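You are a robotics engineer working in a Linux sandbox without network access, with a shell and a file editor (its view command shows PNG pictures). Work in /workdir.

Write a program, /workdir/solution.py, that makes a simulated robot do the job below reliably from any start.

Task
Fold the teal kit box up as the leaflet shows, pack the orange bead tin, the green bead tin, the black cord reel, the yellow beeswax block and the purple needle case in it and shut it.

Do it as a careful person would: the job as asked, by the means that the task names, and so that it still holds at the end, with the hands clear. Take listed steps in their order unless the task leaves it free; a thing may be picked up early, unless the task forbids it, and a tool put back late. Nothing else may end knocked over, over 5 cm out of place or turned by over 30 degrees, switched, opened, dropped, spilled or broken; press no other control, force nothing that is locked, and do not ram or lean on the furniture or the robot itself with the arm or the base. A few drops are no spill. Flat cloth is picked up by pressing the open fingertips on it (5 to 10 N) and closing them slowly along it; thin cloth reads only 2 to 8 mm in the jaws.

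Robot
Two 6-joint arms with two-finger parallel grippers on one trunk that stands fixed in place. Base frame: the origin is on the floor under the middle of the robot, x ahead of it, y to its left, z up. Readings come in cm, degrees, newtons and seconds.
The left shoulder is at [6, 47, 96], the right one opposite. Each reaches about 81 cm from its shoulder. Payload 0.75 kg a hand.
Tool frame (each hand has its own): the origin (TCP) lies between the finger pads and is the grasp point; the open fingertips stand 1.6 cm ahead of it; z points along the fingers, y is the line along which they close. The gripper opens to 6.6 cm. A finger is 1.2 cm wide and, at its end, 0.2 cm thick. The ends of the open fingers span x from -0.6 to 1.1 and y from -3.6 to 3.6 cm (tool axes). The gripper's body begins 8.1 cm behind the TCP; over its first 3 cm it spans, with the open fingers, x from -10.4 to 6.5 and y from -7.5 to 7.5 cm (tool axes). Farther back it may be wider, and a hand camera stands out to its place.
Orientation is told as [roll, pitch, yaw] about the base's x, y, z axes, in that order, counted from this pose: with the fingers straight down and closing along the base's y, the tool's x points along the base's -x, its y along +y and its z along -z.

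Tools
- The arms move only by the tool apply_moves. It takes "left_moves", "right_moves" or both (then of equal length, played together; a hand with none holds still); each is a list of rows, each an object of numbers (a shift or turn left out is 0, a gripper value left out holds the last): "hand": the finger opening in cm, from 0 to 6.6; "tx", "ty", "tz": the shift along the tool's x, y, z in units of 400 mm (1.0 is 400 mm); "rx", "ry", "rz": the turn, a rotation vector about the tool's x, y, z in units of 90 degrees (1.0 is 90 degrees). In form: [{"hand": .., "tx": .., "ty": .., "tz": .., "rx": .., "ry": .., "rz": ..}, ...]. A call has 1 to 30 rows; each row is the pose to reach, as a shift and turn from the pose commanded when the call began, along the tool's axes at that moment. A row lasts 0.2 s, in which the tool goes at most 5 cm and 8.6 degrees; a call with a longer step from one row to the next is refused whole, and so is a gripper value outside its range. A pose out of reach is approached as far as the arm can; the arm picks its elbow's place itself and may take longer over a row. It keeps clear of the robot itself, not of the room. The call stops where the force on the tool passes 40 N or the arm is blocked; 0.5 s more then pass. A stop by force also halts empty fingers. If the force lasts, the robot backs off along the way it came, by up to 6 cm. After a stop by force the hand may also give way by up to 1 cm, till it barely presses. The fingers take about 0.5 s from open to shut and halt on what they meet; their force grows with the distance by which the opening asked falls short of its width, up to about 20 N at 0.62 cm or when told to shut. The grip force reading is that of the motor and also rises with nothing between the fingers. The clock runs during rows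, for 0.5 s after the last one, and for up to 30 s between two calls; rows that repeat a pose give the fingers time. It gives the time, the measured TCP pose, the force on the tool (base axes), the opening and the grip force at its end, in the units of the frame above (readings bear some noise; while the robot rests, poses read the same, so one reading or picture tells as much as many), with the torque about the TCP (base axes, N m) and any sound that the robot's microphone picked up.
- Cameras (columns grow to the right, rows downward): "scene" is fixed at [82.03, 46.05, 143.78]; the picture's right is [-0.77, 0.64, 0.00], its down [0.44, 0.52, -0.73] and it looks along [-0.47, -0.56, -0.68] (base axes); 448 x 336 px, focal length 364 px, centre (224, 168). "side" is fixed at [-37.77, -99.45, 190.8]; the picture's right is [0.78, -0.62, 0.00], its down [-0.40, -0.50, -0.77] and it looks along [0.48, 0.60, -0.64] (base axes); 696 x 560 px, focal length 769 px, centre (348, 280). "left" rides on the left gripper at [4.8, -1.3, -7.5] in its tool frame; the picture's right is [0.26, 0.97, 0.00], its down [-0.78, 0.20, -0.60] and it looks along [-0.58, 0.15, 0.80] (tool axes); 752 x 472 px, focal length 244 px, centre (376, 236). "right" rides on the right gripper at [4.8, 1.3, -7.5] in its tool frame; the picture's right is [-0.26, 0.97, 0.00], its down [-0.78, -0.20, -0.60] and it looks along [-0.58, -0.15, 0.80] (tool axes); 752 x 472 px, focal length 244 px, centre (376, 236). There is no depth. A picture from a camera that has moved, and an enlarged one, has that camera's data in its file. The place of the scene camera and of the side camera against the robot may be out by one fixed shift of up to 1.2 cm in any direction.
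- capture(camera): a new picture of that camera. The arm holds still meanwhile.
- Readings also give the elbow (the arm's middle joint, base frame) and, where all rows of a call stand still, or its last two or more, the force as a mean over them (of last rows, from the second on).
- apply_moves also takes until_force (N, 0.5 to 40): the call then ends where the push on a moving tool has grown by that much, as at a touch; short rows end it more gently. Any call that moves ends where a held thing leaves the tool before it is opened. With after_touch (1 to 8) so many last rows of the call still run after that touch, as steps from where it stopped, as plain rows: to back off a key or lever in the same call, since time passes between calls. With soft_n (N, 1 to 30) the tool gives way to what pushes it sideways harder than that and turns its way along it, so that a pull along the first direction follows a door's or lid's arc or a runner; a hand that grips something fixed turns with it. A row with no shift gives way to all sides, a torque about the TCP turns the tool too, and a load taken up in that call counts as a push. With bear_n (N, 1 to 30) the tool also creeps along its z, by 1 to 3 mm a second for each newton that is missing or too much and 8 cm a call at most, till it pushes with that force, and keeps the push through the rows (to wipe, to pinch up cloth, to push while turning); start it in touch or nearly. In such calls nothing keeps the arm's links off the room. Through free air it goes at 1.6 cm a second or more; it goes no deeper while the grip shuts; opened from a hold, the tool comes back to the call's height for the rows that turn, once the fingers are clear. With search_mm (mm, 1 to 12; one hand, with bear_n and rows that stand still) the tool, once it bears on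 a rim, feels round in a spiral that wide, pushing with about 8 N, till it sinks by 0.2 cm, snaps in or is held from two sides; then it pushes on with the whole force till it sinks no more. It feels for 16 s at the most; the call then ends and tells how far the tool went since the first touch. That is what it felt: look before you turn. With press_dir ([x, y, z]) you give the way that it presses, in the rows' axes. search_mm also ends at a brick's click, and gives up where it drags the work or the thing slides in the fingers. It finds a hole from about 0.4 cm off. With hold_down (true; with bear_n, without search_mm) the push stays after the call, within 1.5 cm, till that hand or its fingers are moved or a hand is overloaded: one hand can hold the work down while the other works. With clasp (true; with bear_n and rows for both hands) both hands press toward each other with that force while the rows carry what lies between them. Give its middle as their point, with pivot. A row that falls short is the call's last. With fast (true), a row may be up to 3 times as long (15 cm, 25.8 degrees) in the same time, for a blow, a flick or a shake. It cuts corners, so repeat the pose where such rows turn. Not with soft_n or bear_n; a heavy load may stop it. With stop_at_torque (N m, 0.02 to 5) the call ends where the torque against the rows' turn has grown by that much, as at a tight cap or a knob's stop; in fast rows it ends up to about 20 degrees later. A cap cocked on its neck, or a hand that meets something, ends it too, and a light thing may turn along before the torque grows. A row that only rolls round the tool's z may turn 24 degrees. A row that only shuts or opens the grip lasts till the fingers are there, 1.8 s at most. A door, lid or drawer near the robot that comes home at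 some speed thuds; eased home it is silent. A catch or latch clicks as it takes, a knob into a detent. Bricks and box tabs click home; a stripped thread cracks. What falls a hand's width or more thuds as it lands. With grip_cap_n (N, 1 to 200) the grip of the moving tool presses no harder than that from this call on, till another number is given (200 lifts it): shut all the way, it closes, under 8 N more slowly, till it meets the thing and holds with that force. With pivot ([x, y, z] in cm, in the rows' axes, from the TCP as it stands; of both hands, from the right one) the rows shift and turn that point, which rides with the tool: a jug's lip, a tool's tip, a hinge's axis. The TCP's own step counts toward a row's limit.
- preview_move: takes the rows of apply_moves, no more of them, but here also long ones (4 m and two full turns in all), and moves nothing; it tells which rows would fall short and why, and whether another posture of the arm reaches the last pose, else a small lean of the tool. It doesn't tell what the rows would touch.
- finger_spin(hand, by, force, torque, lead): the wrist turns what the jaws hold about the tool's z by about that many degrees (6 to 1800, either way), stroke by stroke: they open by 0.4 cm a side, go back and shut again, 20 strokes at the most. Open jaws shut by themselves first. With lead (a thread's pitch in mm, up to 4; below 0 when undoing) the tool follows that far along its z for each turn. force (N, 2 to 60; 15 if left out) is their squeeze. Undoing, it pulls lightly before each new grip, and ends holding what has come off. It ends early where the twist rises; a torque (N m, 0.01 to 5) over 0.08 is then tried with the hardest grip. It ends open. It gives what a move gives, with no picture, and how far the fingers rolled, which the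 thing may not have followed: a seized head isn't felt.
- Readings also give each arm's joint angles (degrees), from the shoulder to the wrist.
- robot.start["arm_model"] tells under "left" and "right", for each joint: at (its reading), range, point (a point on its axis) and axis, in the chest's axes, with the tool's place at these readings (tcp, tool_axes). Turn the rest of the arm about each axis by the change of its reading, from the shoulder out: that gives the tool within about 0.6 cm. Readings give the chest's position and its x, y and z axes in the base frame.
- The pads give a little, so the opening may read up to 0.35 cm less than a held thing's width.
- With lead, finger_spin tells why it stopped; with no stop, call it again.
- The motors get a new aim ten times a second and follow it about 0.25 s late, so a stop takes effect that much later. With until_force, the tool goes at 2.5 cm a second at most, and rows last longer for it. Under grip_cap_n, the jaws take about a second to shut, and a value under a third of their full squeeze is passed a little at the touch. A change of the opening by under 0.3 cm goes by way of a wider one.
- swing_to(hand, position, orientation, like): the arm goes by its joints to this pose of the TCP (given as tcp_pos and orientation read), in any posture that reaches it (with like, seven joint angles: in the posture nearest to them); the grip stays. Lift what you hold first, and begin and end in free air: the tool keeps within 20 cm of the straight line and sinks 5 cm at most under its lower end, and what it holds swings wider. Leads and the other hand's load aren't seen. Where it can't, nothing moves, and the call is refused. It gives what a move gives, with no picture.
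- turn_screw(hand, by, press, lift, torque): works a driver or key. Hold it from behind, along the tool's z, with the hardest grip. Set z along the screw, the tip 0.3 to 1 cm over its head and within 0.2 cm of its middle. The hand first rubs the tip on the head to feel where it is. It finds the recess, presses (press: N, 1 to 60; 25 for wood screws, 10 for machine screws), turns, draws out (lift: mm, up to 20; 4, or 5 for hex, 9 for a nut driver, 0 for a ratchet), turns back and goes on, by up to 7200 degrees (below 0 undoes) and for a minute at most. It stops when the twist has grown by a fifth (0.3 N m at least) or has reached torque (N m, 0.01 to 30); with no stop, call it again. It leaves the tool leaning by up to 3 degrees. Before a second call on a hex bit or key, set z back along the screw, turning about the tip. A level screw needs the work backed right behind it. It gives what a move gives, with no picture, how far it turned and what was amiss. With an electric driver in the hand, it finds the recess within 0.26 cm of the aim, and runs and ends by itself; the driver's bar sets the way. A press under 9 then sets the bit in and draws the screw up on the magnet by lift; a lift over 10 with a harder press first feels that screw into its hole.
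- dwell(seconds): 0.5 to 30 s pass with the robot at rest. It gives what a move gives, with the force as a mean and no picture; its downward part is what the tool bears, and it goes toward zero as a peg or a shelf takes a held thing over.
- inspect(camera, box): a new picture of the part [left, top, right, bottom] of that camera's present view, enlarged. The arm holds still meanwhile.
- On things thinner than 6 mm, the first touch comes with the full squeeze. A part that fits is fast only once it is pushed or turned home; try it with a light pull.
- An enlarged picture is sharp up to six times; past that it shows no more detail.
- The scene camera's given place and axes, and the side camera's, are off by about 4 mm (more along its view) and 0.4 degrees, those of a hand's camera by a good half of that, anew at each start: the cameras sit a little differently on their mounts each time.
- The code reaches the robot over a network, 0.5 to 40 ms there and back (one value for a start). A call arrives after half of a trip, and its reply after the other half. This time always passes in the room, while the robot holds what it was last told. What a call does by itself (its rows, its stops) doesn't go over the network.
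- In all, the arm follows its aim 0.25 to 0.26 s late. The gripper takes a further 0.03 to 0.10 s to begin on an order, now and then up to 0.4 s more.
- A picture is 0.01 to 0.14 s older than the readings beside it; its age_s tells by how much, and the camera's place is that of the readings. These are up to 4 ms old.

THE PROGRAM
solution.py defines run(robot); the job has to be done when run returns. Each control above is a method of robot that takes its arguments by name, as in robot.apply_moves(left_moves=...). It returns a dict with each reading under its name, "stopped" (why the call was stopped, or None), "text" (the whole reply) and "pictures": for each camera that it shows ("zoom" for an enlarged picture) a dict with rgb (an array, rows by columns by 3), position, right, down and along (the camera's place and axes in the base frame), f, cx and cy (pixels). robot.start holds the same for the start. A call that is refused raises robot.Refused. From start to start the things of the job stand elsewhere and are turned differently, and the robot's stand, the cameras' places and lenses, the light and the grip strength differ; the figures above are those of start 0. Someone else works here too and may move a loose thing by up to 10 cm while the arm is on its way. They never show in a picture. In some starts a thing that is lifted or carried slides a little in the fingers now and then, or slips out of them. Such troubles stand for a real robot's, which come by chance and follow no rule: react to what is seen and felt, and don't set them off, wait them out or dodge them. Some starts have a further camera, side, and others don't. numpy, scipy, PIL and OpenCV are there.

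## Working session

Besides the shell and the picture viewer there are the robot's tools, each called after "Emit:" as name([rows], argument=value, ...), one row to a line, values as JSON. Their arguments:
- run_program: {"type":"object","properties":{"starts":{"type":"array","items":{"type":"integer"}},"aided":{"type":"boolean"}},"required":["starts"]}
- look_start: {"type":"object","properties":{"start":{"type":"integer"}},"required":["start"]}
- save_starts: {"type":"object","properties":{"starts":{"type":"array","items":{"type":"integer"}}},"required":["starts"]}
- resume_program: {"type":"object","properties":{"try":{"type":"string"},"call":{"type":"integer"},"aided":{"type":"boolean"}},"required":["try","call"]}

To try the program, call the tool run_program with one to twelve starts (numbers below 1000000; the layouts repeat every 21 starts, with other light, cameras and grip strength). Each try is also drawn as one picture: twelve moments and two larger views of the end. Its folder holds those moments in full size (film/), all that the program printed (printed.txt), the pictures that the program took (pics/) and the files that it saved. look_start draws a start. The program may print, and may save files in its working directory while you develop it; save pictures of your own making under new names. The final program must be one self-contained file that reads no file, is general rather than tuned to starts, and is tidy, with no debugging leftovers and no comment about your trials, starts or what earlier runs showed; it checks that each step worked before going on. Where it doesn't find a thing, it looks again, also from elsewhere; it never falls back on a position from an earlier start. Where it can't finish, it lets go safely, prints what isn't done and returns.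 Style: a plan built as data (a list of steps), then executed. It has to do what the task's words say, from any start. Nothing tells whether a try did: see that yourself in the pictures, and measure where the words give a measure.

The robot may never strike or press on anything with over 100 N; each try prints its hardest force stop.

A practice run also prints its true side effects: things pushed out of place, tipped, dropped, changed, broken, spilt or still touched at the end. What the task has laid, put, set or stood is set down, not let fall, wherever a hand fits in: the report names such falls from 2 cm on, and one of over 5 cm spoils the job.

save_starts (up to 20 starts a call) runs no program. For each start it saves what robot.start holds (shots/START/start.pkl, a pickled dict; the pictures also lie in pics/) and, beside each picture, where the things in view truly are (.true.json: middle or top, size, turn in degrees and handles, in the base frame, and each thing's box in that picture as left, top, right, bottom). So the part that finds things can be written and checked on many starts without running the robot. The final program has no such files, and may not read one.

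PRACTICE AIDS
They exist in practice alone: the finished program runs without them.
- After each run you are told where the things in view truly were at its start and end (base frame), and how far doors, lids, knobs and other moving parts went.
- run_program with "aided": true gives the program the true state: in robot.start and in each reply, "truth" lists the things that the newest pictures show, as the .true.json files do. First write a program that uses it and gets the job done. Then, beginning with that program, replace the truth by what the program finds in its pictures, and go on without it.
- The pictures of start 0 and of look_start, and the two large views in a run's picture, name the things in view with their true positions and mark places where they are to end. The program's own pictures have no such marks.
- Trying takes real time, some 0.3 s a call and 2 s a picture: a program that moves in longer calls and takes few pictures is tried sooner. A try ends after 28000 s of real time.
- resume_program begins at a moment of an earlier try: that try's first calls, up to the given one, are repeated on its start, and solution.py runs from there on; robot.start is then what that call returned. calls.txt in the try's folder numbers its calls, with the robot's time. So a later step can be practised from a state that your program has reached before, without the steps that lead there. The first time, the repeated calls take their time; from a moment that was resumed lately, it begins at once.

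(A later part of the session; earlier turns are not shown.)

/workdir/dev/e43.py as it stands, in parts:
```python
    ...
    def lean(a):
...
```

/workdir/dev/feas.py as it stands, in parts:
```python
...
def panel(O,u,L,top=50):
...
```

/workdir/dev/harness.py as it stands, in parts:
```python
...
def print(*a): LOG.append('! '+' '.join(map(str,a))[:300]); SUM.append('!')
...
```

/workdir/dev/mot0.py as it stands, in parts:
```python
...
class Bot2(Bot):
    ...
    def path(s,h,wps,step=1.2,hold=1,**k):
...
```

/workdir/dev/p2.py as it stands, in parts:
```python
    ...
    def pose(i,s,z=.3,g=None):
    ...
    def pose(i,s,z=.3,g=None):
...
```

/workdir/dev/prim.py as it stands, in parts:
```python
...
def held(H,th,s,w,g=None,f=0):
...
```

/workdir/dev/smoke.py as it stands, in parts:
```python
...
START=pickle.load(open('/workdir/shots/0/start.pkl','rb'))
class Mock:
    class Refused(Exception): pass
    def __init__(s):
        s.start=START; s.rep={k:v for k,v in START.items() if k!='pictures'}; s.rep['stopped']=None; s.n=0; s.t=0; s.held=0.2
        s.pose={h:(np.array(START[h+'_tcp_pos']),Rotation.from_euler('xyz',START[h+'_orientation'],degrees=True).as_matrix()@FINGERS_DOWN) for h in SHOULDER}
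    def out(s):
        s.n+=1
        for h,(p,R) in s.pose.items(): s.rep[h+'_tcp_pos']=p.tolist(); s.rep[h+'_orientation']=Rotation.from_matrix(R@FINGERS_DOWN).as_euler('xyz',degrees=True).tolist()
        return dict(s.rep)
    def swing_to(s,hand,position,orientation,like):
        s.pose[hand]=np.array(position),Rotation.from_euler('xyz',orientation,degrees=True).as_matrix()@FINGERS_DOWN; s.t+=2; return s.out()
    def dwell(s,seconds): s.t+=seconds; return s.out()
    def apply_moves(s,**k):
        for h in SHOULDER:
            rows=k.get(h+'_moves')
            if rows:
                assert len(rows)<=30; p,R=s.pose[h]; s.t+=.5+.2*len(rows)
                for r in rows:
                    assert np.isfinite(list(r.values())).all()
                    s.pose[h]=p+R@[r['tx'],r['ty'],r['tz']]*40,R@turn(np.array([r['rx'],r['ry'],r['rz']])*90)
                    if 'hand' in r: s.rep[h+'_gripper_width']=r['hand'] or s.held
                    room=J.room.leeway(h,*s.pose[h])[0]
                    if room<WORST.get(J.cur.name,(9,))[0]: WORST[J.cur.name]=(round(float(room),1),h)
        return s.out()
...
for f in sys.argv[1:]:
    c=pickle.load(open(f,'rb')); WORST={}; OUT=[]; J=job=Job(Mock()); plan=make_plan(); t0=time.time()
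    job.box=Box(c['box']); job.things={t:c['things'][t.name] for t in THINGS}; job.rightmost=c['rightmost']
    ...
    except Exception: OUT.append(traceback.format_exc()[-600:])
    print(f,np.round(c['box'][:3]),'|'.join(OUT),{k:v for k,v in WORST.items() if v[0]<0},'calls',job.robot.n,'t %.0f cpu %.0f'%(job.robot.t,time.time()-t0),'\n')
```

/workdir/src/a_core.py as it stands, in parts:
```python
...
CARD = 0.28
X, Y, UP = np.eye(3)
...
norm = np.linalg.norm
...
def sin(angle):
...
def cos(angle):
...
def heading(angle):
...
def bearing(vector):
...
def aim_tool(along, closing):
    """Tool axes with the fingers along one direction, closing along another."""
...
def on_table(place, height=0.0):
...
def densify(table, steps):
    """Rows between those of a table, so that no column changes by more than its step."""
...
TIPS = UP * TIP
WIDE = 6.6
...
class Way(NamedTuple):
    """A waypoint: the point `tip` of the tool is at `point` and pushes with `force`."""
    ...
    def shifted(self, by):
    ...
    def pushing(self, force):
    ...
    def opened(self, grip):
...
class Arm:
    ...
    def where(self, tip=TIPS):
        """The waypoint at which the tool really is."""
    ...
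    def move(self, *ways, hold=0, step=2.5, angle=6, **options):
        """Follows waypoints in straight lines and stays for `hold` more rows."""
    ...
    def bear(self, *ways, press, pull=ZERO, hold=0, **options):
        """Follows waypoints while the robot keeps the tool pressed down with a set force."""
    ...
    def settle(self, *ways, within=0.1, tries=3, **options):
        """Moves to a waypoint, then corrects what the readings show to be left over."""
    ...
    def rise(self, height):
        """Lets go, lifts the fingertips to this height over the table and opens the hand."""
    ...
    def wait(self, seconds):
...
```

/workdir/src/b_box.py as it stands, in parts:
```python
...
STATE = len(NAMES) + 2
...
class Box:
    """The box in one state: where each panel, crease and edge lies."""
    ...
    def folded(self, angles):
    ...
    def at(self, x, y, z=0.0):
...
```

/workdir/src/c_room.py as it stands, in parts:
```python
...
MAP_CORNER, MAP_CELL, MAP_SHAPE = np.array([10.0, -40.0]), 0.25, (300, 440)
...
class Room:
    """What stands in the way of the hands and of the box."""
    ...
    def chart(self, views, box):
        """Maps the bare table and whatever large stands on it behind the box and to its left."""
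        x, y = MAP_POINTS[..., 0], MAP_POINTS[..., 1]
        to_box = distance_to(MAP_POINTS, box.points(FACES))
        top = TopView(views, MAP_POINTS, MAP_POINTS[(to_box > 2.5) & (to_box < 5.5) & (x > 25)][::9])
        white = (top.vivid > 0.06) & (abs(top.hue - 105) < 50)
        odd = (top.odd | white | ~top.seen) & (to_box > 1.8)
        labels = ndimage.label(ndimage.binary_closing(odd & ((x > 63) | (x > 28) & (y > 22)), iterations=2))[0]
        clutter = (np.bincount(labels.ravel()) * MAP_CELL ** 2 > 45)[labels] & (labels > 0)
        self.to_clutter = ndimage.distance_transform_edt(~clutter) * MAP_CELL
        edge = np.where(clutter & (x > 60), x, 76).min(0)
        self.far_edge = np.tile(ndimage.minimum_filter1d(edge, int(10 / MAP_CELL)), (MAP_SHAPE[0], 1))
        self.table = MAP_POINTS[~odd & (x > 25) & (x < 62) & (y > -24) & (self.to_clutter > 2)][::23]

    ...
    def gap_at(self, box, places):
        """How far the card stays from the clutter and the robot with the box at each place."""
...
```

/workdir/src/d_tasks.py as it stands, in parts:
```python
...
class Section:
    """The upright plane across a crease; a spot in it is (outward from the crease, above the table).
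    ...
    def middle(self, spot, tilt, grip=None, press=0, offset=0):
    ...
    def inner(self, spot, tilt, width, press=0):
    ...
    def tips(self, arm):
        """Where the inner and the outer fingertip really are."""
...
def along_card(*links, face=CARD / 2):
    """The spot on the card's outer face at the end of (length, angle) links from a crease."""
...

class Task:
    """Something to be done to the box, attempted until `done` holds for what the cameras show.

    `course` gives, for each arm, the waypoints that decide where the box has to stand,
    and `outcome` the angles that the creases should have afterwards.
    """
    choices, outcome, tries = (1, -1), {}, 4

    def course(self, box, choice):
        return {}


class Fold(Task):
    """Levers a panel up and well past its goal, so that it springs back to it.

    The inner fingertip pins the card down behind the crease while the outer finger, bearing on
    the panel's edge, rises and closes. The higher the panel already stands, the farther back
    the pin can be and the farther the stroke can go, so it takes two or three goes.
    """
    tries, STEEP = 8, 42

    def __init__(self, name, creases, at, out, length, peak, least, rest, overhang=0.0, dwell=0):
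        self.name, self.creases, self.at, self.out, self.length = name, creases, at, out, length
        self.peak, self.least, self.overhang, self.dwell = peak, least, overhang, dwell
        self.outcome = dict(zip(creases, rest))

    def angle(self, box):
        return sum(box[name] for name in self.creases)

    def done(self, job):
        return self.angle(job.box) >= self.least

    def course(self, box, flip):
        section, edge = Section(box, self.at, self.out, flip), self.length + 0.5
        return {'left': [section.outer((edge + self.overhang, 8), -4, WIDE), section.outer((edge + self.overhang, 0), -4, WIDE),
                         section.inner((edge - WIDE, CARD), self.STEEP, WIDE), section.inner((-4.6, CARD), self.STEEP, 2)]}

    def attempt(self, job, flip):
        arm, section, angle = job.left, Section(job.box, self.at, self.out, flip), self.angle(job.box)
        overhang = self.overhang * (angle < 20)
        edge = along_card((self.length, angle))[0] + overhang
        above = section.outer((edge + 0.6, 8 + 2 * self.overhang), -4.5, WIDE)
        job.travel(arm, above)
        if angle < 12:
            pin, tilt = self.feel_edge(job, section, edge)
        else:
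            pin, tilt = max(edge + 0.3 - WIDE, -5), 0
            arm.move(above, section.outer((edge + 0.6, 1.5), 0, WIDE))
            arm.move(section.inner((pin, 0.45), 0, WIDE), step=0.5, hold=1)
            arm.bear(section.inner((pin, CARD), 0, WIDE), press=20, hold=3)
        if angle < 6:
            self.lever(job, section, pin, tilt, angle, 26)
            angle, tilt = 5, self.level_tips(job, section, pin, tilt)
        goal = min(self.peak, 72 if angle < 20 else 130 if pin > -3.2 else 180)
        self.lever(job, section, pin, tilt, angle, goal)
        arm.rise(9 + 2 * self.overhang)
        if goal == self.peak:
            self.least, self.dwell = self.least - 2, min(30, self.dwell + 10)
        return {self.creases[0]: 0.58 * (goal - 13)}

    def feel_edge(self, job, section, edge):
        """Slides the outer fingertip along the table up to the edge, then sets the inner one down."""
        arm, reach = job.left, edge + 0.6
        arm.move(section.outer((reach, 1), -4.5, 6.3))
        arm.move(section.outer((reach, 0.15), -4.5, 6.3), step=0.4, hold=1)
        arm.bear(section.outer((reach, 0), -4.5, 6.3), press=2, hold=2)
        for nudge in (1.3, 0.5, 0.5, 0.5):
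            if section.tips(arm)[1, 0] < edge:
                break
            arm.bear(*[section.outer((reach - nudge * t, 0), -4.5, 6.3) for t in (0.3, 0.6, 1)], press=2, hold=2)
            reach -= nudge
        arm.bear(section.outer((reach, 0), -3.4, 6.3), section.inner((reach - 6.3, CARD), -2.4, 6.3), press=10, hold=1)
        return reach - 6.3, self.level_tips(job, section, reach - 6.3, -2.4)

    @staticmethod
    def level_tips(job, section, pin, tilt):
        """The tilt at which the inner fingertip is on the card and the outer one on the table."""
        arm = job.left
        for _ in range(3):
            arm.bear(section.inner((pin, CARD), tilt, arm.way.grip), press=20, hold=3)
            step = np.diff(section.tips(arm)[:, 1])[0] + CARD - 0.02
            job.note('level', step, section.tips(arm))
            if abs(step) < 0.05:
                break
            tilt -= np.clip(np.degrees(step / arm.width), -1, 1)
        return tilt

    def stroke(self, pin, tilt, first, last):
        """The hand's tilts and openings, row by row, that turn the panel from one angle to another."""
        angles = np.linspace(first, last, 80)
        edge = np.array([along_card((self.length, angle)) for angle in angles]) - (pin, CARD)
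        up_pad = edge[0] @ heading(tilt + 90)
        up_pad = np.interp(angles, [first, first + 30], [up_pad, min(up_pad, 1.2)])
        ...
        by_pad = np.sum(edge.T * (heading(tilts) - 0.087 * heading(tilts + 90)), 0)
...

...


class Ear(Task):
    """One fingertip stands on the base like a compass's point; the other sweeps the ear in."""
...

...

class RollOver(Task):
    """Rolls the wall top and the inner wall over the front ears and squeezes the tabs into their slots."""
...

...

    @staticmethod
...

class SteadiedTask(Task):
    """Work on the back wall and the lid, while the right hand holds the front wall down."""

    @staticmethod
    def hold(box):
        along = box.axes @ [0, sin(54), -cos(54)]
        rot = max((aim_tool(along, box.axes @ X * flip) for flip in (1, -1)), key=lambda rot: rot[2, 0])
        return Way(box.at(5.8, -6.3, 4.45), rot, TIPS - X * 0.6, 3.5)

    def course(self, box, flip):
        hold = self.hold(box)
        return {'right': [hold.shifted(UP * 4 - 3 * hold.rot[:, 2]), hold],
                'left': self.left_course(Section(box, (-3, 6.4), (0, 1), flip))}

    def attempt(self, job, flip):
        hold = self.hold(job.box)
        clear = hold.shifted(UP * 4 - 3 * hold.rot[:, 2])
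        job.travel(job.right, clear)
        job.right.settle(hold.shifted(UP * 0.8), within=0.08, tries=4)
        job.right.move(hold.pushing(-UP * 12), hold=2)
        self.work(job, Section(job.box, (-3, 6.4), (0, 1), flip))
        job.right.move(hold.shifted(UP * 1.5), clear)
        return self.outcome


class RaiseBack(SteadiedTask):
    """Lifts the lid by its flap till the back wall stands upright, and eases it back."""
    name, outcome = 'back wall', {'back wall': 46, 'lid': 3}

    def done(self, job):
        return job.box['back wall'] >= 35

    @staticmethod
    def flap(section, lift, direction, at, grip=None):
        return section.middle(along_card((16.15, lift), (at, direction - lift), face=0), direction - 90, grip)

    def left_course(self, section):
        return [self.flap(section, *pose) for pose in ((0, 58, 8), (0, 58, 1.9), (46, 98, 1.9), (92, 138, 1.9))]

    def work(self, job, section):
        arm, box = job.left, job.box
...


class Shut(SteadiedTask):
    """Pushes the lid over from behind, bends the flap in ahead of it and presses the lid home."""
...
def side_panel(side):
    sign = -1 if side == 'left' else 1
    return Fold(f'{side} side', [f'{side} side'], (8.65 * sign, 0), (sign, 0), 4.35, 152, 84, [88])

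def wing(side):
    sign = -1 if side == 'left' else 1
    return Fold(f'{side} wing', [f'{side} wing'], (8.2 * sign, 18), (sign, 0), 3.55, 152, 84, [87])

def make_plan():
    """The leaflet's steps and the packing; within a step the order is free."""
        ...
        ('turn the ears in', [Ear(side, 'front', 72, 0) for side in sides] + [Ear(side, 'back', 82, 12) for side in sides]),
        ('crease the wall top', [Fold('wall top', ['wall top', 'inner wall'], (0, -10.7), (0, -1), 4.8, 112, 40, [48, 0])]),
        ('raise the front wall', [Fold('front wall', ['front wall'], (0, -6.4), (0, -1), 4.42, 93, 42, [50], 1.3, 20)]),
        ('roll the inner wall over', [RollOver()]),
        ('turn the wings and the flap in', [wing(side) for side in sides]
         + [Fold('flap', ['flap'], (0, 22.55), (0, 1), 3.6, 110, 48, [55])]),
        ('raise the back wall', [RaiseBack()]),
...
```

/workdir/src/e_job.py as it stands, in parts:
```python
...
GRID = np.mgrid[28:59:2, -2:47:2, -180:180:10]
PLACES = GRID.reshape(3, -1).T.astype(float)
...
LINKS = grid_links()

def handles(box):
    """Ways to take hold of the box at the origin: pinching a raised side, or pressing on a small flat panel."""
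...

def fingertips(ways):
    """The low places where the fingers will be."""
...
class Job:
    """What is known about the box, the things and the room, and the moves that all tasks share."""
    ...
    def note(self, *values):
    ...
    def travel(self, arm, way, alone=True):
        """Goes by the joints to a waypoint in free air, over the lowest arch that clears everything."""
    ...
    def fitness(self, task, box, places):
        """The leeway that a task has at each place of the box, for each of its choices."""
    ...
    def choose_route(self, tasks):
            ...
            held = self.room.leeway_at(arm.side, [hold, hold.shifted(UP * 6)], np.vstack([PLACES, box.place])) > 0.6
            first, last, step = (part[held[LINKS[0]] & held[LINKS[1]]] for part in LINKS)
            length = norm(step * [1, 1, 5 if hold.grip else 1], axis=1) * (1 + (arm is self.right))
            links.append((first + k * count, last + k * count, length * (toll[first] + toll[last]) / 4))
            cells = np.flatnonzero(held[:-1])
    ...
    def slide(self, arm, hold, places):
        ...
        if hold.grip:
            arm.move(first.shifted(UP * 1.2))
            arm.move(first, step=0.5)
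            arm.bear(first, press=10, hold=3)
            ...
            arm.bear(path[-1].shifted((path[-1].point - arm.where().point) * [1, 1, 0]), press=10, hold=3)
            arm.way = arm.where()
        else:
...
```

```bash
cd /workdir && cp src/d_tasks.py dev/d_tasks_lever.bak && python3 - <<'E'
s=open('src/d_tasks.py').read()
fold='''class Fold(Task):
    """Turns a panel up and well past its goal, so that it springs back to it.

    That takes up to three goes: cracking the flat crease, turning the panel over in a pinch,
    and pressing it down farther than a pinching hand can lean.
    """
    tries, SPAN, STEEP, PINCHED = 10, 6.3, 42, 132

    def __init__(self, name, creases, at, out, length, peak, least):
        self.name, self.creases, self.at, self.out, self.length = name, creases, at, out, length
        self.peak, self.least, self.dwell = peak, least, 0
        self.outcome = dict(zip(creases, np.array([0.75, 0.25] if creases[1:] else [1]) * sprung_back(peak)))

    def angle(self, box):
        return sum(box[name] for name in self.creases)

    def done(self, job):
        return self.angle(job.box) >= self.least

    def course(self, box, flip):
        section, length, pinched = Section(box, self.at, self.out, flip), self.length, min(self.peak, self.PINCHED)
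        return {'left': [section.outer((length + 1, 8), -4, self.SPAN), section.outer((length + 1, 0.3), -22, 4),
                         section.outer((length + 0.5, 0), -4, self.SPAN), section.inner((length - self.SPAN, CARD), self.STEEP, 5.6),
                         section.outer(along_card((length - 1.6, pinched)), pinched - 90, 0.3),
                         *[section.inner((-4.8, CARD), self.STEEP, 2.5)] * (self.peak > pinched)]}

    def attempt(self, job, flip):
        section, angle = Section(job.box, self.at, self.out, flip), self.angle(job.box)
        if angle < 17:
            self.crack(job, section, angle)
            return {name: 25 * (name == self.creases[0]) for name in self.creases}
        if angle < 55 or self.peak <= self.PINCHED:
            peak = self.turn_over(job, section, angle)
        else:
            peak = self.press_over(job, section, angle)
        if peak == self.peak:
            self.least, self.dwell = self.least - 2, min(30, self.dwell + 10)
        return {name: rest * sprung_back(peak) / sprung_back(self.peak) for name, rest in self.outcome.items()}

    def crack(self, job, section, angle):
        """The inner finger holds the card down; the outer one bears on the edge and levers it up."""
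        arm, span = job.left, self.SPAN
        edge = along_card((self.length, angle))[0]
        reach, tilt = edge + 0.6, -2.4
        job.travel(arm, section.outer((reach, 8), -4.5, span))
        arm.move(section.outer((reach, 1), -4.5, span))
        arm.move(section.outer((reach, 0.15), -4.5, span), step=0.4, hold=1)
        arm.bear(section.outer((reach, 0), -4.5, span), press=2, hold=2)
        for nudge in (1.2, 0.5, 0.5, 0.5):
            if section.tips(arm)[1, 0] < edge:
                break
            arm.bear(*[section.outer((reach - nudge * t, 0), -4.5, span) for t in (0.3, 0.6, 1)], press=2, hold=2)
            reach -= nudge
        pin = (reach - span, CARD)
        arm.bear(section.outer((reach, 0), -3.4, span), section.inner(pin, tilt, span), press=10, hold=1)
        for steepest in (14, self.STEEP) if angle < 6 else (self.STEEP,):
            for _ in range(3):
                arm.bear(section.inner(pin, tilt, span), press=20, hold=3)
                step = np.diff(section.tips(arm)[:, 1])[0] + CARD - 0.02
                job.note('level', step, section.tips(arm))
                if abs(step) < 0.05:
                    break
                tilt -= np.clip(np.degrees(step / span), -1, 1)
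            arm.bear(section.inner(pin, tilt, span).opened(0), press=20, hold=3, grip_cap_n=12)
            job.note('shut', section.tips(arm))
            behind = span - self.length
            arm.bear(*[section.inner((pin[0], CARD + 0.2 * sin(max(t, 0))), t,
                                     behind * cos(t) + np.sqrt(self.length ** 2 - (behind * sin(t)) ** 2)).opened(0)
                       for t in (*(tilt + np.arange(0.7, 3, 0.7)), *np.arange(2, steepest + 2.5, 2.5))], press=20, hold=4)
            job.note('tilt', section.tips(arm))
            pin = (section.tips(arm)[0, 0], CARD)
            if steepest < self.STEEP:
                arm.bear(section.inner(pin, steepest, WIDE), section.inner(pin, tilt + 1, WIDE), press=20, hold=1)
                span = WIDE
        arm.bear(*[section.inner(pin, self.STEEP, width) for width in np.linspace(arm.width, WIDE, 4)], press=8, hold=1)
        arm.rise(9)

    def turn_over(self, job, section, angle):
        """Scoops up the raised edge, pinches the panel, turns it and eases it back."""
        arm, edge, peak = job.left, along_card((self.length, angle)), min(self.peak, self.PINCHED)
        first = np.clip(angle + 35, 68, 90)
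        low, tilt = max(0.3, edge[1] - 1.9 * sin(first)), first - 90
        hold_at = self.length - (edge[1] - low) / sin(first)
        scoop = (edge[0] - (edge[1] - low) / np.tan(np.radians(first - 5)) - 0.2, low)

        def pinched(at_angle, press=3.0):
            return section.outer(along_card((hold_at, at_angle)), at_angle - 90, 0.3, press).opened(0)

        job.travel(arm, section.outer(edge + (1.5, 6), tilt, 4))
        arm.move(section.outer((edge[0] + 1.2, edge[1] + 3), tilt, 4), section.outer((edge[0] + 1, low + 1.2), tilt, 4))
        arm.move(section.outer((edge[0] + 0.6, low), tilt, 4), section.outer(scoop, tilt, 4), step=0.4, hold=1)
        job.note('scoop', section.tips(arm))
        arm.move(*[section.outer(scoop, tilt, width) for width in (3.1, 2.2, 1.4)],
                 section.outer(np.add(scoop, (0, 0.2)), tilt, 1).opened(0), hold=1, grip_cap_n=200)
        job.note('grip', section.tips(arm))
        arm.move(*[pinched(a) for a in np.linspace(first, peak, 9)], hold=1)
        job.note('turned', section.tips(arm))
        if self.dwell and peak == self.peak:
            arm.wait(self.dwell)
        arm.move(*[pinched(a, 1) for a in np.linspace(peak, sprung_back(peak) + 8, 8)])
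        arm.move(pinched(sprung_back(peak) + 8, 0).opened(4.5), hold=1)
        arm.rise(9)
        return peak

    def press_over(self, job, section, angle):
        """The inner finger holds the card down far behind the crease; the outer one closes on the panel."""
        arm, edge = job.left, along_card((self.length, angle))
        pin = (max(edge[0] + 0.3 - WIDE, -5), CARD)
        angles = np.linspace(angle, self.peak, 80)
        edges = np.array([along_card((self.length, a)) for a in angles]) - pin
        up_pad = np.interp(angles, [angle, angle + 30], [edges[0, 1], 1.2])
        tilts = np.minimum(self.STEEP, bearing(edges.T) - np.degrees(np.arcsin(up_pad / norm(edges, axis=1))))
        by_pad = np.sum(edges.T * (heading(tilts) - 0.087 * heading(tilts + 90)), 0)
        by_tip = np.sum(edges.T * heading(angles - 90), 0) / np.maximum(0.5, cos(angles - 90 - tilts))
        widths = np.where(angles > tilts + 85, np.maximum(by_pad, by_tip), by_pad)
        rows = np.cumsum(np.maximum(abs(np.gradient(tilts)) / 2.5, abs(np.gradient(widths)) / 0.2))
        picks, narrowest = np.searchsorted(rows, np.arange(rows[-1], 0, -1)[::-1]), widths[-1] - 0.3
        grips = narrowest + np.floor(np.maximum(0, widths - 0.7 - narrowest) / 0.32) * 0.32

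        above = section.outer((edge[0] + 0.6, 8), 0, WIDE)
        job.travel(arm, above)
        arm.move(above, section.outer((edge[0] + 0.6, 1.5), 0, WIDE))
        arm.move(section.inner((pin[0], 0.45), 0, WIDE), step=0.5, hold=1)
        arm.bear(section.inner(pin, 0, WIDE), press=18, hold=3)
        arm.bear(section.inner(pin, 0, widths[0]).opened(grips[0]), press=18, hold=1, grip_cap_n=18)
        job.note('shut', section.tips(arm))
        arm.bear(*[section.inner((pin[0], CARD + 0.2 * sin(tilts[i])), tilts[i], widths[i]).opened(grips[i]) for i in picks],
                 press=18, hold=4)
        job.note('stroke', widths[-1], section.tips(arm))
        if self.dwell:
            arm.wait(self.dwell)
        pin = (section.tips(arm)[0, 0], CARD)
        arm.bear(*[section.inner(pin, tilts[-1], width) for width in np.arange(WIDE, arm.width, -0.9)[::-1]],
                 section.inner(pin, 12, WIDE), press=14, hold=1)
        arm.rise(9)
        return self.peak


'''
s=s[:s.index('class Fold(Task)')]+fold+s[s.index('class Ear(Task)'):]
s=s.replace('''class Task:
    """Something''','''def sprung_back(peak):
    """The angle at which a crease comes to rest after it was bent this far."""
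    return 0.58 * (peak - 13)


class Task:
    """Something''')
steady='''class SteadiedTask(Task):
    """Work for the left hand at a crease, while the right hand holds the box down from the other end."""

    def hold(self, box):
        along = box.axes @ [0, sin(self.SLANT), -cos(self.SLANT)]
        rot = max((aim_tool(along, box.axes @ X * flip) for flip in (1, -1)), key=lambda rot: rot[2, 0])
        return Way(box.at(*self.HOLD_AT), rot, TIPS - X * 0.6, 3.5)

    def section(self, box, flip):
        return Section(box, self.CREASE, (0, np.sign(self.CREASE[1])), flip)

    def course(self, box, flip):
        hold = self.hold(box)
        return {'right': [hold.shifted(UP * 4 - 3 * hold.rot[:, 2]), hold], 'left': self.left_course(self.section(box, flip))}

    def attempt(self, job, flip):
        hold = self.hold(job.box)
        clear = hold.shifted(UP * 4 - 3 * hold.rot[:, 2])
        job.travel(job.right, clear)
        job.right.settle(hold.shifted(UP * 0.8), within=0.08, tries=4)
        job.right.move(hold.pushing(-UP * self.PRESS), hold=2)
        expected = self.work(job, self.section(job.box, flip))
        job.right.move(hold.shifted(UP * 1.5), clear)
        return expected or self.outcome


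class FrontTask(SteadiedTask):
    CREASE, HOLD_AT, SLANT, PRESS = (0, -6.4), (0, 3.5, CARD), -35, 20
    CHAIN = ('front wall', 'wall top', 'inner wall')

    @staticmethod
    def spot(wall, top, inner, at):
        """The spot on the inner wall's outer face at a distance from its crease."""
        return along_card((4.3, wall), (0.65, top), (at, inner))


class RaiseFront(FrontTask):
    """Lifts the front wall by the inner wall, which stands up from its edge."""
    name, outcome = 'front wall', {'front wall': 27}

    def done(self, job):
        return job.box['front wall'] > 17

    def pinch(self, section, wall, top, total, at=2.4, grip=0):
        return section.outer(self.spot(wall, top, total - wall - top, at), total - 90, 0.3).opened(grip)

    def left_course(self, section):
        return [self.pinch(section, 0, 50, 65, 8), self.pinch(section, 0, 50, 65), self.pinch(section, 60, 40, 106)]

    def work(self, job, section):
        arm, (wall, top, inner) = job.left, (job.box[name] for name in self.CHAIN)
        total = wall + top + inner
        job.travel(arm, self.pinch(section, wall, top, total, 8).shifted(UP), alone=False)
        arm.move(*[self.pinch(section, wall, top, total, at, 3.5) for at in (6, 2.4)], hold=1)
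        arm.move(self.pinch(section, wall, top, total), hold=2, grip_cap_n=200)
        job.note('grip', section.tips(arm))
        for poses in (((wall, total, 0), (25, 106, 3)), ((25, 106, 3), (62, 106, 5))):
            arm.move(*[self.pinch(section, w, top, t).pushing(-section.out * push) for w, t, push in densify(poses, (5, 6, 9))], hold=2)
            job.note('lifted', section.tips(arm))
        arm.move(*[self.pinch(section, w, top, t) for w, t in np.linspace((62, 106), (30, 30 + top + inner), 6)])
        arm.move(self.pinch(section, 30, top, 30 + top + inner, grip=4.5), hold=1)
        arm.rise(13)


class RollOver(FrontTask):
    """The outer finger pushes the front wall upright; the inner one rolls the inner wall over the ears.

    A squeeze then snaps the tabs into their slots.
    """
    name, outcome = 'inner wall', {'front wall': 90, 'wall top': 78, 'inner wall': 102}
    LEAN, PUSH_AT, PRESS_AT = -52, 3.4, 3.3

    def done(self, job):
        return job.box['front wall'] > 80

    def left_course(self, section):
        return [section.outer((9.5, 5.5), self.LEAN, WIDE), section.outer((3.2, 1.1), self.LEAN, WIDE),
                section.outer((0, 3.4), self.LEAN, WIDE), section.outer((0, 1.5), 0, 3), section.outer((0, 10), 0, 3)]

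    def work(self, job, section):
        arm, (wall, top, inner) = job.left, (job.box[name] for name in self.CHAIN)
        fingers = heading(90 + self.LEAN)
        under = along_card((4.3, wall)) - fingers * (4.3 - self.PUSH_AT)
        job.travel(arm, section.outer(under + (1.2, 0) + 6 * fingers, self.LEAN, WIDE), alone=False)
        arm.move(section.outer(under + (1.2, 0), self.LEAN, WIDE), section.outer(under, self.LEAN, WIDE), step=1.2)
        job.note('under', section.tips(arm))
        arm.move(*[section.outer(along_card((self.PUSH_AT, angle)), self.LEAN, WIDE).pushing(-section.out * 6)
                   for angle in np.linspace(max(wall, 38) + 5, 92, 9)], hold=2)
        job.note('upright', section.tips(arm))
        face = section.tips(arm)[1, 0]
        for bend in (max(top + inner - 12, 45), 75, 90, 105, 120, 135, 150):
            tip = self.spot(90, min(88, 0.8 * bend), bend - min(88, 0.8 * bend), self.PRESS_AT)
            outer = np.array([CARD / 2, min(self.PUSH_AT, tip[1] - 0.3)])
            way = section.outer(outer + (face - CARD / 2, 0), bearing(outer - tip), norm(outer - tip))
            arm.move(way.pushing(-section.out * 6 - UP * np.interp(bend, [60, 90, 120, 150], [0, 5, 5, 2])), step=0.5, angle=4)
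            job.note('roll', bend, section.tips(arm))
        arm.move(section.outer((face, 1.5), -5, 1.9), section.outer((face, 1.6), -6, 1.1))
        for tilt, height in ((-6, 1.7), (-10, 2.1), (-16, 2.4)):
            arm.move(section.middle((face - 0.5, height), tilt, 0), hold=3, grip_cap_n=200)
            job.note('squeeze', section.tips(arm))
            if arm.width < 1.15:
                break
        arm.move(section.middle((face - 0.5, 1.8), 3, 0, 4), section.middle((face - 0.5, 1.7), 0, 0, 7), hold=2)
        job.note('square', section.tips(arm))
        locked = 0.5 < arm.width < 1.15
        arm.move(section.middle((face - 0.5, 1.8), 0, 4), hold=1)
        arm.rise(12)
        return self.outcome if locked else dict(zip(self.CHAIN, (50, top, inner)))


class BackTask(SteadiedTask):
    CREASE, HOLD_AT, SLANT, PRESS = (-3, 6.4), (5.8, -6.3, 4.45), 54, 12


'''
s=s[:s.index('class RollOver(Task)')]+steady+s[s.index('class RaiseBack('):]
s=s.replace('class RaiseBack(SteadiedTask)','class RaiseBack(BackTask)').replace('class Shut(SteadiedTask)','class Shut(BackTask)')
s=s.replace("4.35, 152, 84, [88])","4.35, 152, 83)").replace("3.55, 152, 84, [87])","3.55, 152, 83)")
s=s.replace("4.8, 112, 40, [48, 0])","4.8, 132, 58)").replace("[Fold('front wall', ['front wall'], (0, -6.4), (0, -1), 4.42, 93, 42, [50], 1.3, 20)]","[RaiseFront()]").replace("3.6, 110, 48, [55])","3.6, 110, 48)")
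open('src/d_tasks.py','w').write(s)
E
cat > dev/feasmap.py <<'E'
import sys,glob,pickle,zlib
exec(''.join(open(f).read() for f in sorted(glob.glob('/workdir/src/*.py'))))
def load(f):
    c=pickle.load(open(f,'rb')); job=Job.__new__(Job); job.room=Room(); job.box=Box(c['box'])
    m=np.unpackbits(np.frombuffer(zlib.decompress(c['clutter']),np.uint8))[:MAP_SHAPE[0]*MAP_SHAPE[1]].reshape(MAP_SHAPE)>0
    job.room.to_clutter=ndimage.distance_transform_edt(~m)*MAP_CELL; job.room.far_edge=np.tile(c['edge'].astype(float),(MAP_SHAPE[0],1)); return job
if __name__=='__main__':
    job=load(sys.argv[1]); box=Box(np.zeros(STATE))
    print('yaw/10'.ljust(16),' '.join('%3d'%y for y in range(-18,18)))
    for _,ts in make_plan():
        for t in ts:
            if isinstance(t,Pack): continue
            m=np.minimum(job.fitness(t,box,PLACES).max(0),job.room.gap_at(box,PLACES)+.5).reshape(GRID.shape[1:])
            print(t.name.ljust(16),' '.join('%3d'%n if n else '  .' for n in (m>1.2).sum((0,1))),'best',PLACES[m.argmax()],round(m.max(),1))
            box=box.folded(t.outcome)
E
python3 dev/feasmap.py runs/080_start9/ck_43.pkl
```

```text
yaw/10           -18 -17 -16 -15 -14 -13 -12 -11 -10  -9  -8  -7  -6  -5  -4  -3  -2  -1   0   1   2   3   4   5   6   7   8   9  10  11  12  13  14  15  16  17
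left side          5  10  20  35  46  40  25  13   3   2   3   .   .   .   .   .   .   .   .   .   .   .   5  12   4   3   1   .   .   .   .   .   .   .   .   3 best [  34.   12. -140.] 4.5
right side         .   .   1  10  16  14  15  22  20  10   2   .   .   .   .   .   .   .   .   .   .   8  14  14   7   3   .   .   .   .   .   .   .   .   .   . best [  42.   16. -130.] 3.8
left front ear    24  21  20  27  27  24  18  25  21  40  33  40  30  37  30  33  34  33  28  23  27  22  23  18  15  17  15  14  11   8   3   5   5   5   6  13 best [ 38.  10. -80.] 4.4
right front ear   48  39  34  28  22  25  20  26  22  30  31  23  10   6   .   .   .   1   5   5   6  16  21  25  29  40  43  49  48  40  42  46  56  58  62  47 best [ 40.  10. 150.] 4.5
left back ear     24  27  35  44  55  59  63  51  40  43  39  39  42  52  42  29  26  13   9   7   7   4  10  14  10  12  12  13  10   7   3   5   5   5   6  13 best [ 40.   8. -40.] 4.2
right back ear    74  58  56  46  47  44  26  25  22  27  29  23  10   6   .   .   .   1   5   2   8  11  15  16  17  18  21  24  27  28  36  57  63  72  70  74 best [ 44.  14. 120.] 4.4
wall top           5   6   .   .   .   .   .   .   .   .   .   .   .   5   7   .   .   .   .   .   .   .   .   .   .   .   .   .   .   .   .  10  21  20  18   8 best [ 40.  12. 140.] 3.9
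front wall        38  33   7   .   .   .   .   .   .   .   .   .   .   .   .   .   .   .   .   .   .   .   .   .   .   .   .   .   .   .   .   5  15   4  22  34 best [  40.    4. -180.] 4.0
inner wall        35  25  18   .   .   .   .   .   .   .   .   .   .   .   .   .   .   .   .   .   .   .   .   .   .   .   .   .   .   .   .   .   7   1  14  29 best [  38.    2. -170.] 4.0
left wing          .   .   .   .   .   .   .   .   .   .   .   .   .   .   .   .   .   .   4   7  17  21  23  26  26  22  20  22  14   7   .   .   .   .   .   . best [54.  4. 50.] 3.8
right wing         .   .   .   .   .   1   1   .   .   .   .   .   .   .   .   .   .   2  16  19  25  31  35  30  28  21   8   9   5   .   .   .   .   .   .   . best [46.  0. 40.] 4.9
flap               .   .   .   .   .   .   .   .   .   .   .   .   .   3  10  11   9   6   4   4   .   .   .   .   .   .   .   .   7   6  11  17  18   9   .   . best [ 54.  24. 130.] 3.5
back wall          .   .   .   .   .   .   .   .   .   .   .   .   .   .   .   .   .   .   .   .   .   .   .   .   .   .   .   .   .   .   .   .   .   .   .   . best [ 34.   2. -30.] 0.9
lid                .   .   .   .   .   .   .   .   .   .   .   .   3  10   .   5  34  30  29   9   .   .   .   .   .   .   .   .   .   .   .   .   .   .   .   . best [36. 10.  0.] 3.9
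```

```bash
cd /workdir && cat > /tmp/f2.py <<'E'
import sys; sys.argv=['x']; exec(open('/workdir/dev/feasmap.py').read().split("if __name__")[0])
job=load('runs/080_start9/ck_43.pkl'); box=Box(np.zeros(STATE))
for _,ts in make_plan():
    for t in ts:
        if isinstance(t,Pack): continue
        if t.name in('front wall','inner wall','wall top','back wall'):
            m=np.minimum(job.fitness(t,box,PLACES).max(0),job.room.gap_at(box,PLACES)+.5).reshape(GRID.shape[1:])
            print(t.name)
            for k in range(36):
                i,j=np.nonzero(m[:,:,k]>(1.2 if t.name!='back wall' else 0.3))
                if len(i): print('  yaw',k*10-180,'x',28+2*i.min(),28+2*i.max(),'y',-2+2*j.min(),-2+2*j.max(),'at x',28+2*i[j==j.max()])
        box=box.folded(t.outcome)
E
python3 /tmp/f2.py; python3 dev/mont.py 3 500 runs/082_start9/map.png runs/082_start4/map.png runs/082_start2/map.png start0/pics/000_side.png
```

```text
wall top
  yaw -180 x 32 34 y 4 8 at x [32]
  yaw -170 x 34 36 y 6 12 at x [34]
  yaw -50 x 44 44 y 8 16 at x [44]
  yaw -40 x 40 46 y 12 14 at x [40 42 44 46]
  yaw 130 x 40 42 y 8 18 at x [40 42]
  yaw 140 x 38 44 y 4 14 at x [38 40 42 44]
  yaw 150 x 36 44 y 4 12 at x [36 38 40 42 44]
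  yaw 160 x 34 44 y 4 12 at x [40 42]
  yaw 170 x 34 44 y 4 10 at x [40 42 44]
front wall
  yaw -180 x 32 46 y -2 10 at x [32 44]
  yaw -170 x 34 46 y -2 14 at x [34]
  yaw -160 x 40 44 y 0 8 at x [40]
  yaw 130 x 40 42 y 8 14 at x [40 42]
  yaw 140 x 38 44 y 8 16 at x [38 40]
  yaw 150 x 46 48 y 6 10 at x [48]
  yaw 160 x 36 48 y 4 14 at x [42]
  yaw 170 x 34 48 y -2 12 at x [40 42 44]
inner wall
  yaw -180 x 32 48 y -2 8 at x [44 46]
  yaw -170 x 34 46 y -2 6 at x [36]
  yaw -160 x 34 44 y -2 6 at x [40 42]
  yaw 140 x 38 42 y 10 14 at x [38 40]
  yaw 150 x 46 46 y 6 6 at x [46]
  yaw 160 x 38 48 y 2 10 at x [38 40 42]
  yaw 170 x 36 48 y -2 8 at x [40 42 44 46 48]
back wall
  yaw -40 x 36 38 y 4 6 at x [36 38]
  yaw -30 x 34 36 y 2 4 at x [34 36]
```

View /workdir/pics/m.png

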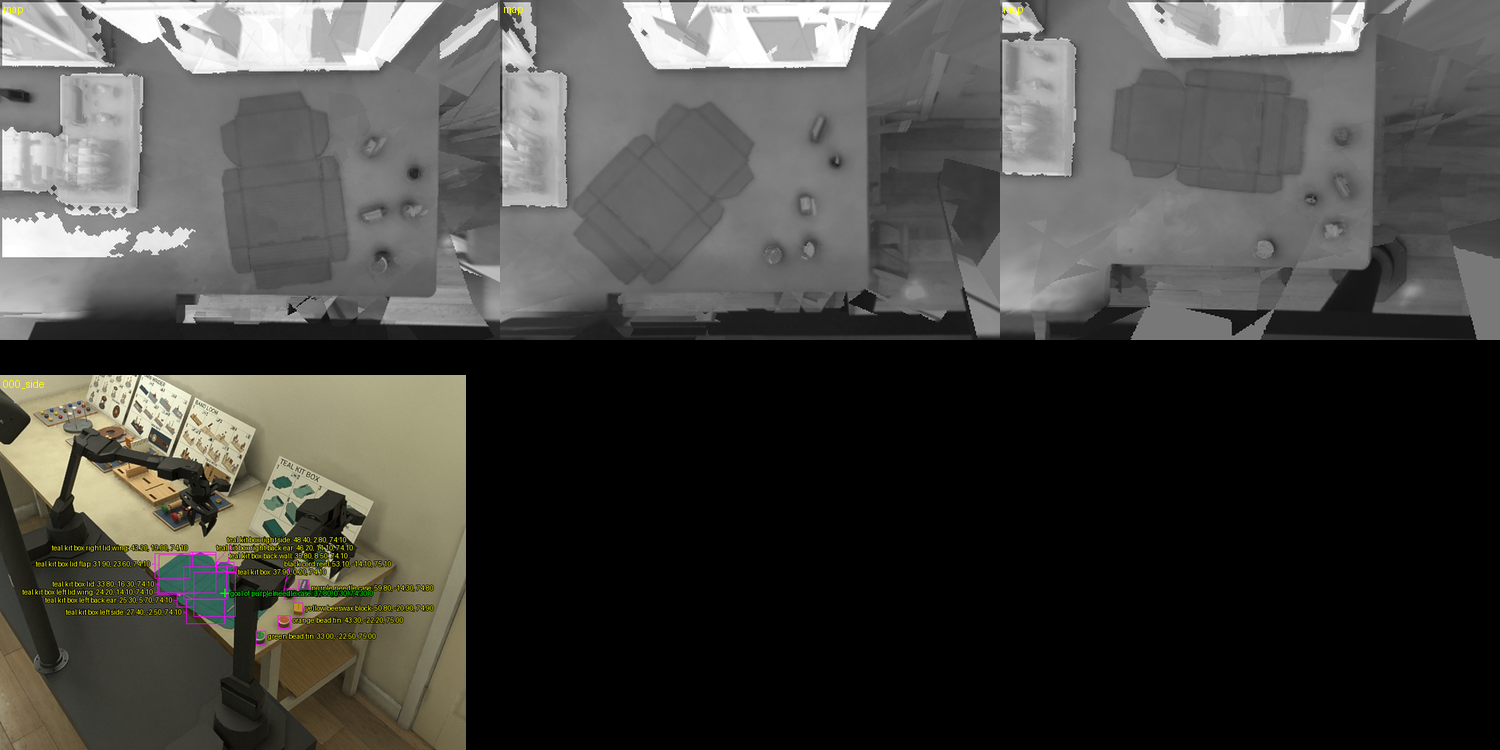

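```bash
cd /workdir && sed -i 's/white = (top.vivid > 0.06) & (abs(top.hue - 105) < 50)/white = (top.vivid > 0.06) \& (abs(top.hue - 105) < 50) \& (x > 60)/' src/c_room.py && ls runs/082_start4/ck_* | head -3; python3 dev/feasmap.py runs/082_start4/ck_41.pkl; sed -i 's#080_start9/ck_43#082_start4/ck_41#' /tmp/f2.py; python3 /tmp/f2.py
```

```text
runs/082_start4/ck_104.pkl
runs/082_start4/ck_113.pkl
runs/082_start4/ck_124.pkl
yaw/10           -18 -17 -16 -15 -14 -13 -12 -11 -10  -9  -8  -7  -6  -5  -4  -3  -2  -1   0   1   2   3   4   5   6   7   8   9  10  11  12  13  14  15  16  17
left side         32  51  71 100 114 104  89  70  61  57  41  17   1   .   .   .   .   .   4   8  12  27  56  81  60  58  53  42  31  19   8  10   4   .   6  16 best [  38.   28. -130.] 5.9
right side         4  16  28  38  46  47  57  76  88  58  38  27  12   5   .   .   1  10  23  26  32  55  57  56  40  45  37  31  25  25  14   2   .   .   .   . best [ 38.  36. -90.] 5.8
left front ear    97  90  80  86  72  58  60  66  68  96  77  74  64  71  64  74  82  89  96  98  99  91  87  81  66  67  65  55  46  42  41  41  47  57  58  73 best [  38.   32. -170.] 5.7
right front ear  125 113  90  77  63  67  62  71  67  77  86  72  53  55  48  39  42  41  46  44  47  56  67  73  77  90  96  91  83  76  72  78 110 121 140 135 best [  44.   32. -150.] 6.4
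left back ear     69  61  67  73  78  71  87  63  56  48  42  40  52  60  71  79  96  83  89  83  79  75  76  85  67  73  76  73  65  50  43  44  47  56  58  80 best [44. 30. 50.] 5.9
right back ear   109  94  80  66  68  61  44  28  28  30  32  40  42  54  48  39  42  40  59  57  72  71  74  77  70  71  74  85  86  92 101 126 130 131 129 130 best [ 46.  32. 110.] 6.0
wall top          96  74  40  15   .   .   .   .   .   .   .   .   .  18  42  45  42  26  24  13  14  13   7   4   .   .   .   .   .   2   7  27  58  73  95  90 best [ 40.  24. 150.] 5.8
front wall        59  39   7   .   .   .   .   .   .   .   .   .   .   .   .   .   .   .   .   .   .   .   .   .   .   .   .   .   .   .   .   5  15   4  27  49 best [  40.    4. -180.] 4.0
inner wall        64  35  18   .   .   .   .   .   .   .   .   .   .   .   .   .   .   .   .   .   .   .   .   .   .   .   .   .   .   .   .   .  11   2  29  54 best [  38.    2. -170.] 4.0
left wing         28  15  10  11   9   2  13  13  22  13   4   4   2   3   .   .   .   .   6  17  43  55  66  71  66  62  74  74  55  42  24   7   .   .  11  16 best [56. 28. 80.] 5.9
right wing         6   9  15  31  28  30  39  31  40  29  10   4   .   .   1   2   .   8  36  50  71  90 110 104  91  87  69  58  36  18   4   .   .   .   .   . best [52. 18. 50.] 6.1
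flap              60  28  10   4   2   .   .   .   .   .   .   3   5  13  40  51  70  84 102  84  56  26   3   .   .   .   .   .  11  14  28  53  67  73  75  71 best [ 48.  38. 150.] 5.8
back wall          .   .   .   .   .   .   .   .   .   .   .   .   .   .   .   1  22  25  11   .   .   .   .   .   .   .   .   .   .   .   .   .   .   .   .   . best [ 36.  12. -10.] 2.7
lid                .   .   .   .   .   .   .   .   .   .   .   .   3  15   .   5  34  45  33  10   .   .   .   .   .   .   .   .   .   .   .   .   .   .   .   . best [36. 10.  0.] 3.9
wall top
  yaw -180 x 32 54 y 4 30 at x [34]
  yaw -170 x 34 54 y 6 30 at x [36 38]
  yaw -160 x 40 50 y 12 28 at x [40 42 44]
  yaw -150 x 44 48 y 18 28 at x [44 46 48]
  yaw -50 x 44 48 y 8 32 at x [44 46 48]
  yaw -40 x 40 50 y 12 30 at x [40 42 44 46 48 50]
  yaw -30 x 38 50 y 14 28 at x [38 40 42 44 46 48 50]
  yaw -20 x 36 54 y 16 28 at x [36 38 40 42 44 46 48 50 52 54]
  yaw -10 x 34 48 y 18 28 at x [34 36 38 48]
  yaw 0 x 32 44 y 20 28 at x [32 34 36 38 40 42 44]
  yaw 10 x 34 42 y 22 30 at x [34 36]
  yaw 20 x 34 40 y 24 34 at x [34 36]
  yaw 30 x 36 40 y 28 42 at x [36]
  yaw 40 x 38 40 y 32 42 at x [38]
  yaw 50 x 40 40 y 36 42 at x [40]
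  yaw 110 x 42 42 y 36 38 at x [42]
  yaw 120 x 42 42 y 22 34 at x [42]
  yaw 130 x 40 44 y 8 34 at x [40 42]
  yaw 140 x 38 46 y 4 32 at x [38 40 42 44]
  yaw 150 x 36 50 y 4 28 at x [36 38 40 42 44 46 48 50]
  yaw 160 x 34 54 y 4 28 at x [34 36 38 40 42 44 46 48 50]
  yaw 170 x 34 54 y 4 26 at x [34 36 38 40 42 44 46 48 50 52 54]
front wall
  yaw -180 x 32 46 y -2 18 at x [32]
  yaw -170 x 34 46 y -2 14 at x [34 36]
  yaw -160 x 40 44 y 0 8 at x [40]
  yaw 130 x 40 42 y 8 14 at x [40 42]
  yaw 140 x 38 44 y 8 16 at x [38 40]
  yaw 150 x 46 48 y 6 10 at x [48]
  yaw 160 x 36 48 y 4 16 at x [38 40]
  yaw 170 x 34 48 y -2 18 at x [34]
inner wall
  yaw -180 x 32 48 y -2 16 at x [34 36]
  yaw -170 x 34 46 y -2 12 at x [38]
  yaw -160 x 34 44 y -2 6 at x [40 42]
  yaw 140 x 38 42 y 10 16 at x [38 40]
  yaw 150 x 46 46 y 6 8 at x [46]
  yaw 160 x 36 48 y 2 16 at x [38 40]
  yaw 170 x 34 48 y -2 18 at x [34]
back wall
  yaw -40 x 36 40 y 4 22 at x [36]
  yaw -30 x 34 46 y 2 8 at x [36 38 40 42 44 46]
  yaw -20 x 34 50 y 4 18 at x [40 42 44 46 48]
  yaw -10 x 32 48 y 6 26 at x [32]
  yaw 0 x 32 44 y 10 24 at x [32]
```

```bash
cd /workdir && python3 - <<'E'
s=open('src/e_job.py').read()
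old=s[s.index('def handles(box):'):s.index('def fingertips(ways):')]
new='''BALANCE, SLUGGISHNESS = np.array([0, 4.5]), 170


def handles(box):
    """Ways to take hold of the box at the origin: pinching a raised side, or pressing on the flat card."""
    pinches, spots = [], [BALANCE]
    for side, sign in (('left', -1), ('right', 1)):
        if box[side + ' side'] > 45:
            spot = along_card((2.8, box[side + ' side']), face=0)
            pinches += [Way(on_table(((8.65 + spot[0]) * sign, 1), spot[1]), aim_tool(-UP, X * flip), grip=0) for flip in (1, -1)]
        elif box[side + ' side'] < 8:
            spots += [(10.7 * sign, -8.6), (10.7 * sign, 8.4)]
    return pinches + [Way(on_table(spot, CARD), aim_tool(-UP, Y * flip), grip=0.8)
                      for spot in spots for flip in (1, -1) if len(pinches) < 4]


def trailing(hold):
    """The links that flat card follows when it is dragged by one spot, and so trails behind it."""
    first, _, step = LINKS
    spot, spin = hold.point[:2], np.radians(step[:, 2] * 4)
    lever = spot - BALANCE
    arm = (lever @ [1, 1j]) * np.exp(1j * (np.radians(PLACES[first, 2]) + spin / 2))
    swing = np.imag(np.conj(arm) * (step[:, :2] @ [1, 1j])) + spin * (lever @ spot)
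    return abs(swing / (lever @ lever + SLUGGISHNESS) - spin) < 0.035


'''
s=s.replace(old,new)
s=s.replace('''            first, last, step = (part[held[LINKS[0]] & held[LINKS[1]]] for part in LINKS)
            length = norm(step * [1, 1, 5 if hold.grip else 1], axis=1) * (1 + (arm is self.right))
''','''            usable = held[LINKS[0]] & held[LINKS[1]] & (trailing(hold) if hold.grip else True)
            first, last, step = (part[usable] for part in LINKS)
            length = norm(step * [1, 1, 2 if hold.grip else 1], axis=1) * (1 + (arm is self.right))
''')
old=s[s.index("            arm.move(first.shifted(UP * 1.2))\n"):s.index("            arm.way = arm.where()")]
new='''            arm.settle(first.shifted(UP * 1.2), within=0.3, tries=1)
            arm.move(first, step=0.5)
            arm.bear(first, press=7, hold=3)
            arm.bear(*path, press=7, hold=3)
            self.note('dragged', hold.point[:2], places[-1], path[-1].point - arm.where().point)
            arm.bear(path[-1].shifted((path[-1].point - arm.where().point) * [1, 1, 0]), press=7, hold=3)
'''
s=s.replace(old,new)
open('src/e_job.py','w').write(s)
E
python3 dev/smoke.py runs/082_start4/ck_41.pkl runs/082_start0/ck_42.pkl runs/082_start2/$(ls runs/082_start2 | grep ck_4 | head -1) 2>&1 | tail -12
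```

```text
runs/082_start4/ck_41.pkl [  39.   37. -134.] right side|right side|right side|right side|route [  42.   26. -130.] 4.7 5.8 1|left side|left side|left side|left side|left front ear|right front ear|left back ear|right back ear|route [ 42.  26. -40.] 3.2 12.0 1|wall top|wall top|route [ 42.  12. 140.] 2.4 79.6 1|aside yellow beeswax block|aside orange bead tin|aside green bead tin|aside orange bead tin|front wall|inner wall|route [ 58.  30. 100.] 3.0 14.9 1|left wing|left wing|left wing|left wing|right wing|right wing|right wing|right wing|flap|flap|route [ 42.  12. -10.] 2.2 19.2 1|back wall|yellow beeswax block|purple needle case|orange bead tin|green bead tin|green bead tin|black cord reel|lid {} calls 619 t 1229 cpu 14 

runs/082_start0/ck_42.pkl [39.  0. 15.] route [42. 14. 50.] 3.1 18.0 1|left side|left side|left side|left side|right side|right side|right side|right side|left front ear|right front ear|left back ear|right back ear|route [ 40.  12. 140.] 3.9 12.6 1|wall top|wall top|front wall|inner wall|route [52. 16. 80.] 3.4 10.2 1|left wing|left wing|left wing|left wing|right wing|right wing|right wing|right wing|route [ 56.  22. 120.] 3.0 6.6 1|flap|flap|route [ 34.   8. -10.] 1.4 22.1 1|back wall|yellow beeswax block|purple needle case|orange bead tin|green bead tin|black cord reel|black cord reel|lid {} calls 570 t 1166 cpu 14 

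runs/082_start2/ck_42.pkl [56. 19. -5.] route [46. 20. 40.] 2.9 30.7 1|left side|left side|left side|left side|right side|right side|right side|right side|left front ear|right front ear|left back ear|right back ear|route [36. 30. 20.] 3.1 8.0 1|wall top|wall top|route [ 38.  16. 140.] 1.6 50.4 1|aside yellow beeswax block|aside orange bead tin|front wall|inner wall|route [ 58.  36. 110.] 2.8 15.6 1|left wing|left wing|left wing|left wing|right wing|right wing|right wing|right wing|flap|flap|route [ 38.  14. -10.] 2.6 36.7 1|back wall|yellow beeswax block|purple needle case|purple needle case|orange bead tin|green bead tin|green bead tin|black cord reel|lid {} calls 625 t 1243 cpu 15 
```

```bash
cd /workdir && python3 - <<'E'
s=open('dev/smoke.py').read()
s=s.replace("class Mock:","""def _b(x,y,z): return np.mgrid[x[0]:x[1]:7j,y[0]:y[1]:11j,z[0]:z[1]:7j].reshape(3,-1).T
HP=np.concatenate([_b((-2.7,1.9),(-7.6,7.6),(-9.9,-7.1)),_b((1.9,6.6),(-3.3,3.3),(-10,-6.8)),_b((-11.9,-2.7),(-2.7,2.7),(-13.6,-9.2)),_b((-4.3,2.5),(-3.5,3.5),(-23,-9.9)),_b((-1,1),(-4,4),(-7,1.6))])
class Mock:""")
s=s.replace("                    if room<WORST","""                    if isinstance(J.cur,SteadiedTask):
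                        a,b=[p_+HP@R_.T for p_,R_ in s.pose.values()]; d=KDTree(a).query(b)[0].min(); GAP[J.cur.name]=round(min(GAP.get(J.cur.name,99),float(d)),1)
                    if room<WORST""")
s=s.replace("WORST={};","WORST={}; GAP={};").replace("'calls',job","GAP,'calls',job")
open('dev/smoke.py','w').write(s)
E
python3 dev/smoke.py runs/082_start4/ck_41.pkl runs/082_start0/ck_42.pkl | sed 's/.*|lid//'; ./mk.py 5
```

```text
 {} {'front wall': 6.3, 'inner wall': 0.2, 'back wall': 7.1, 'lid': 1.7} calls 619 t 1229 cpu 16 

 {} {'front wall': 6.2, 'inner wall': 0.5, 'back wall': 6.5, 'lid': 0.3} calls 570 t 1166 cpu 14 

01:57 1974
```

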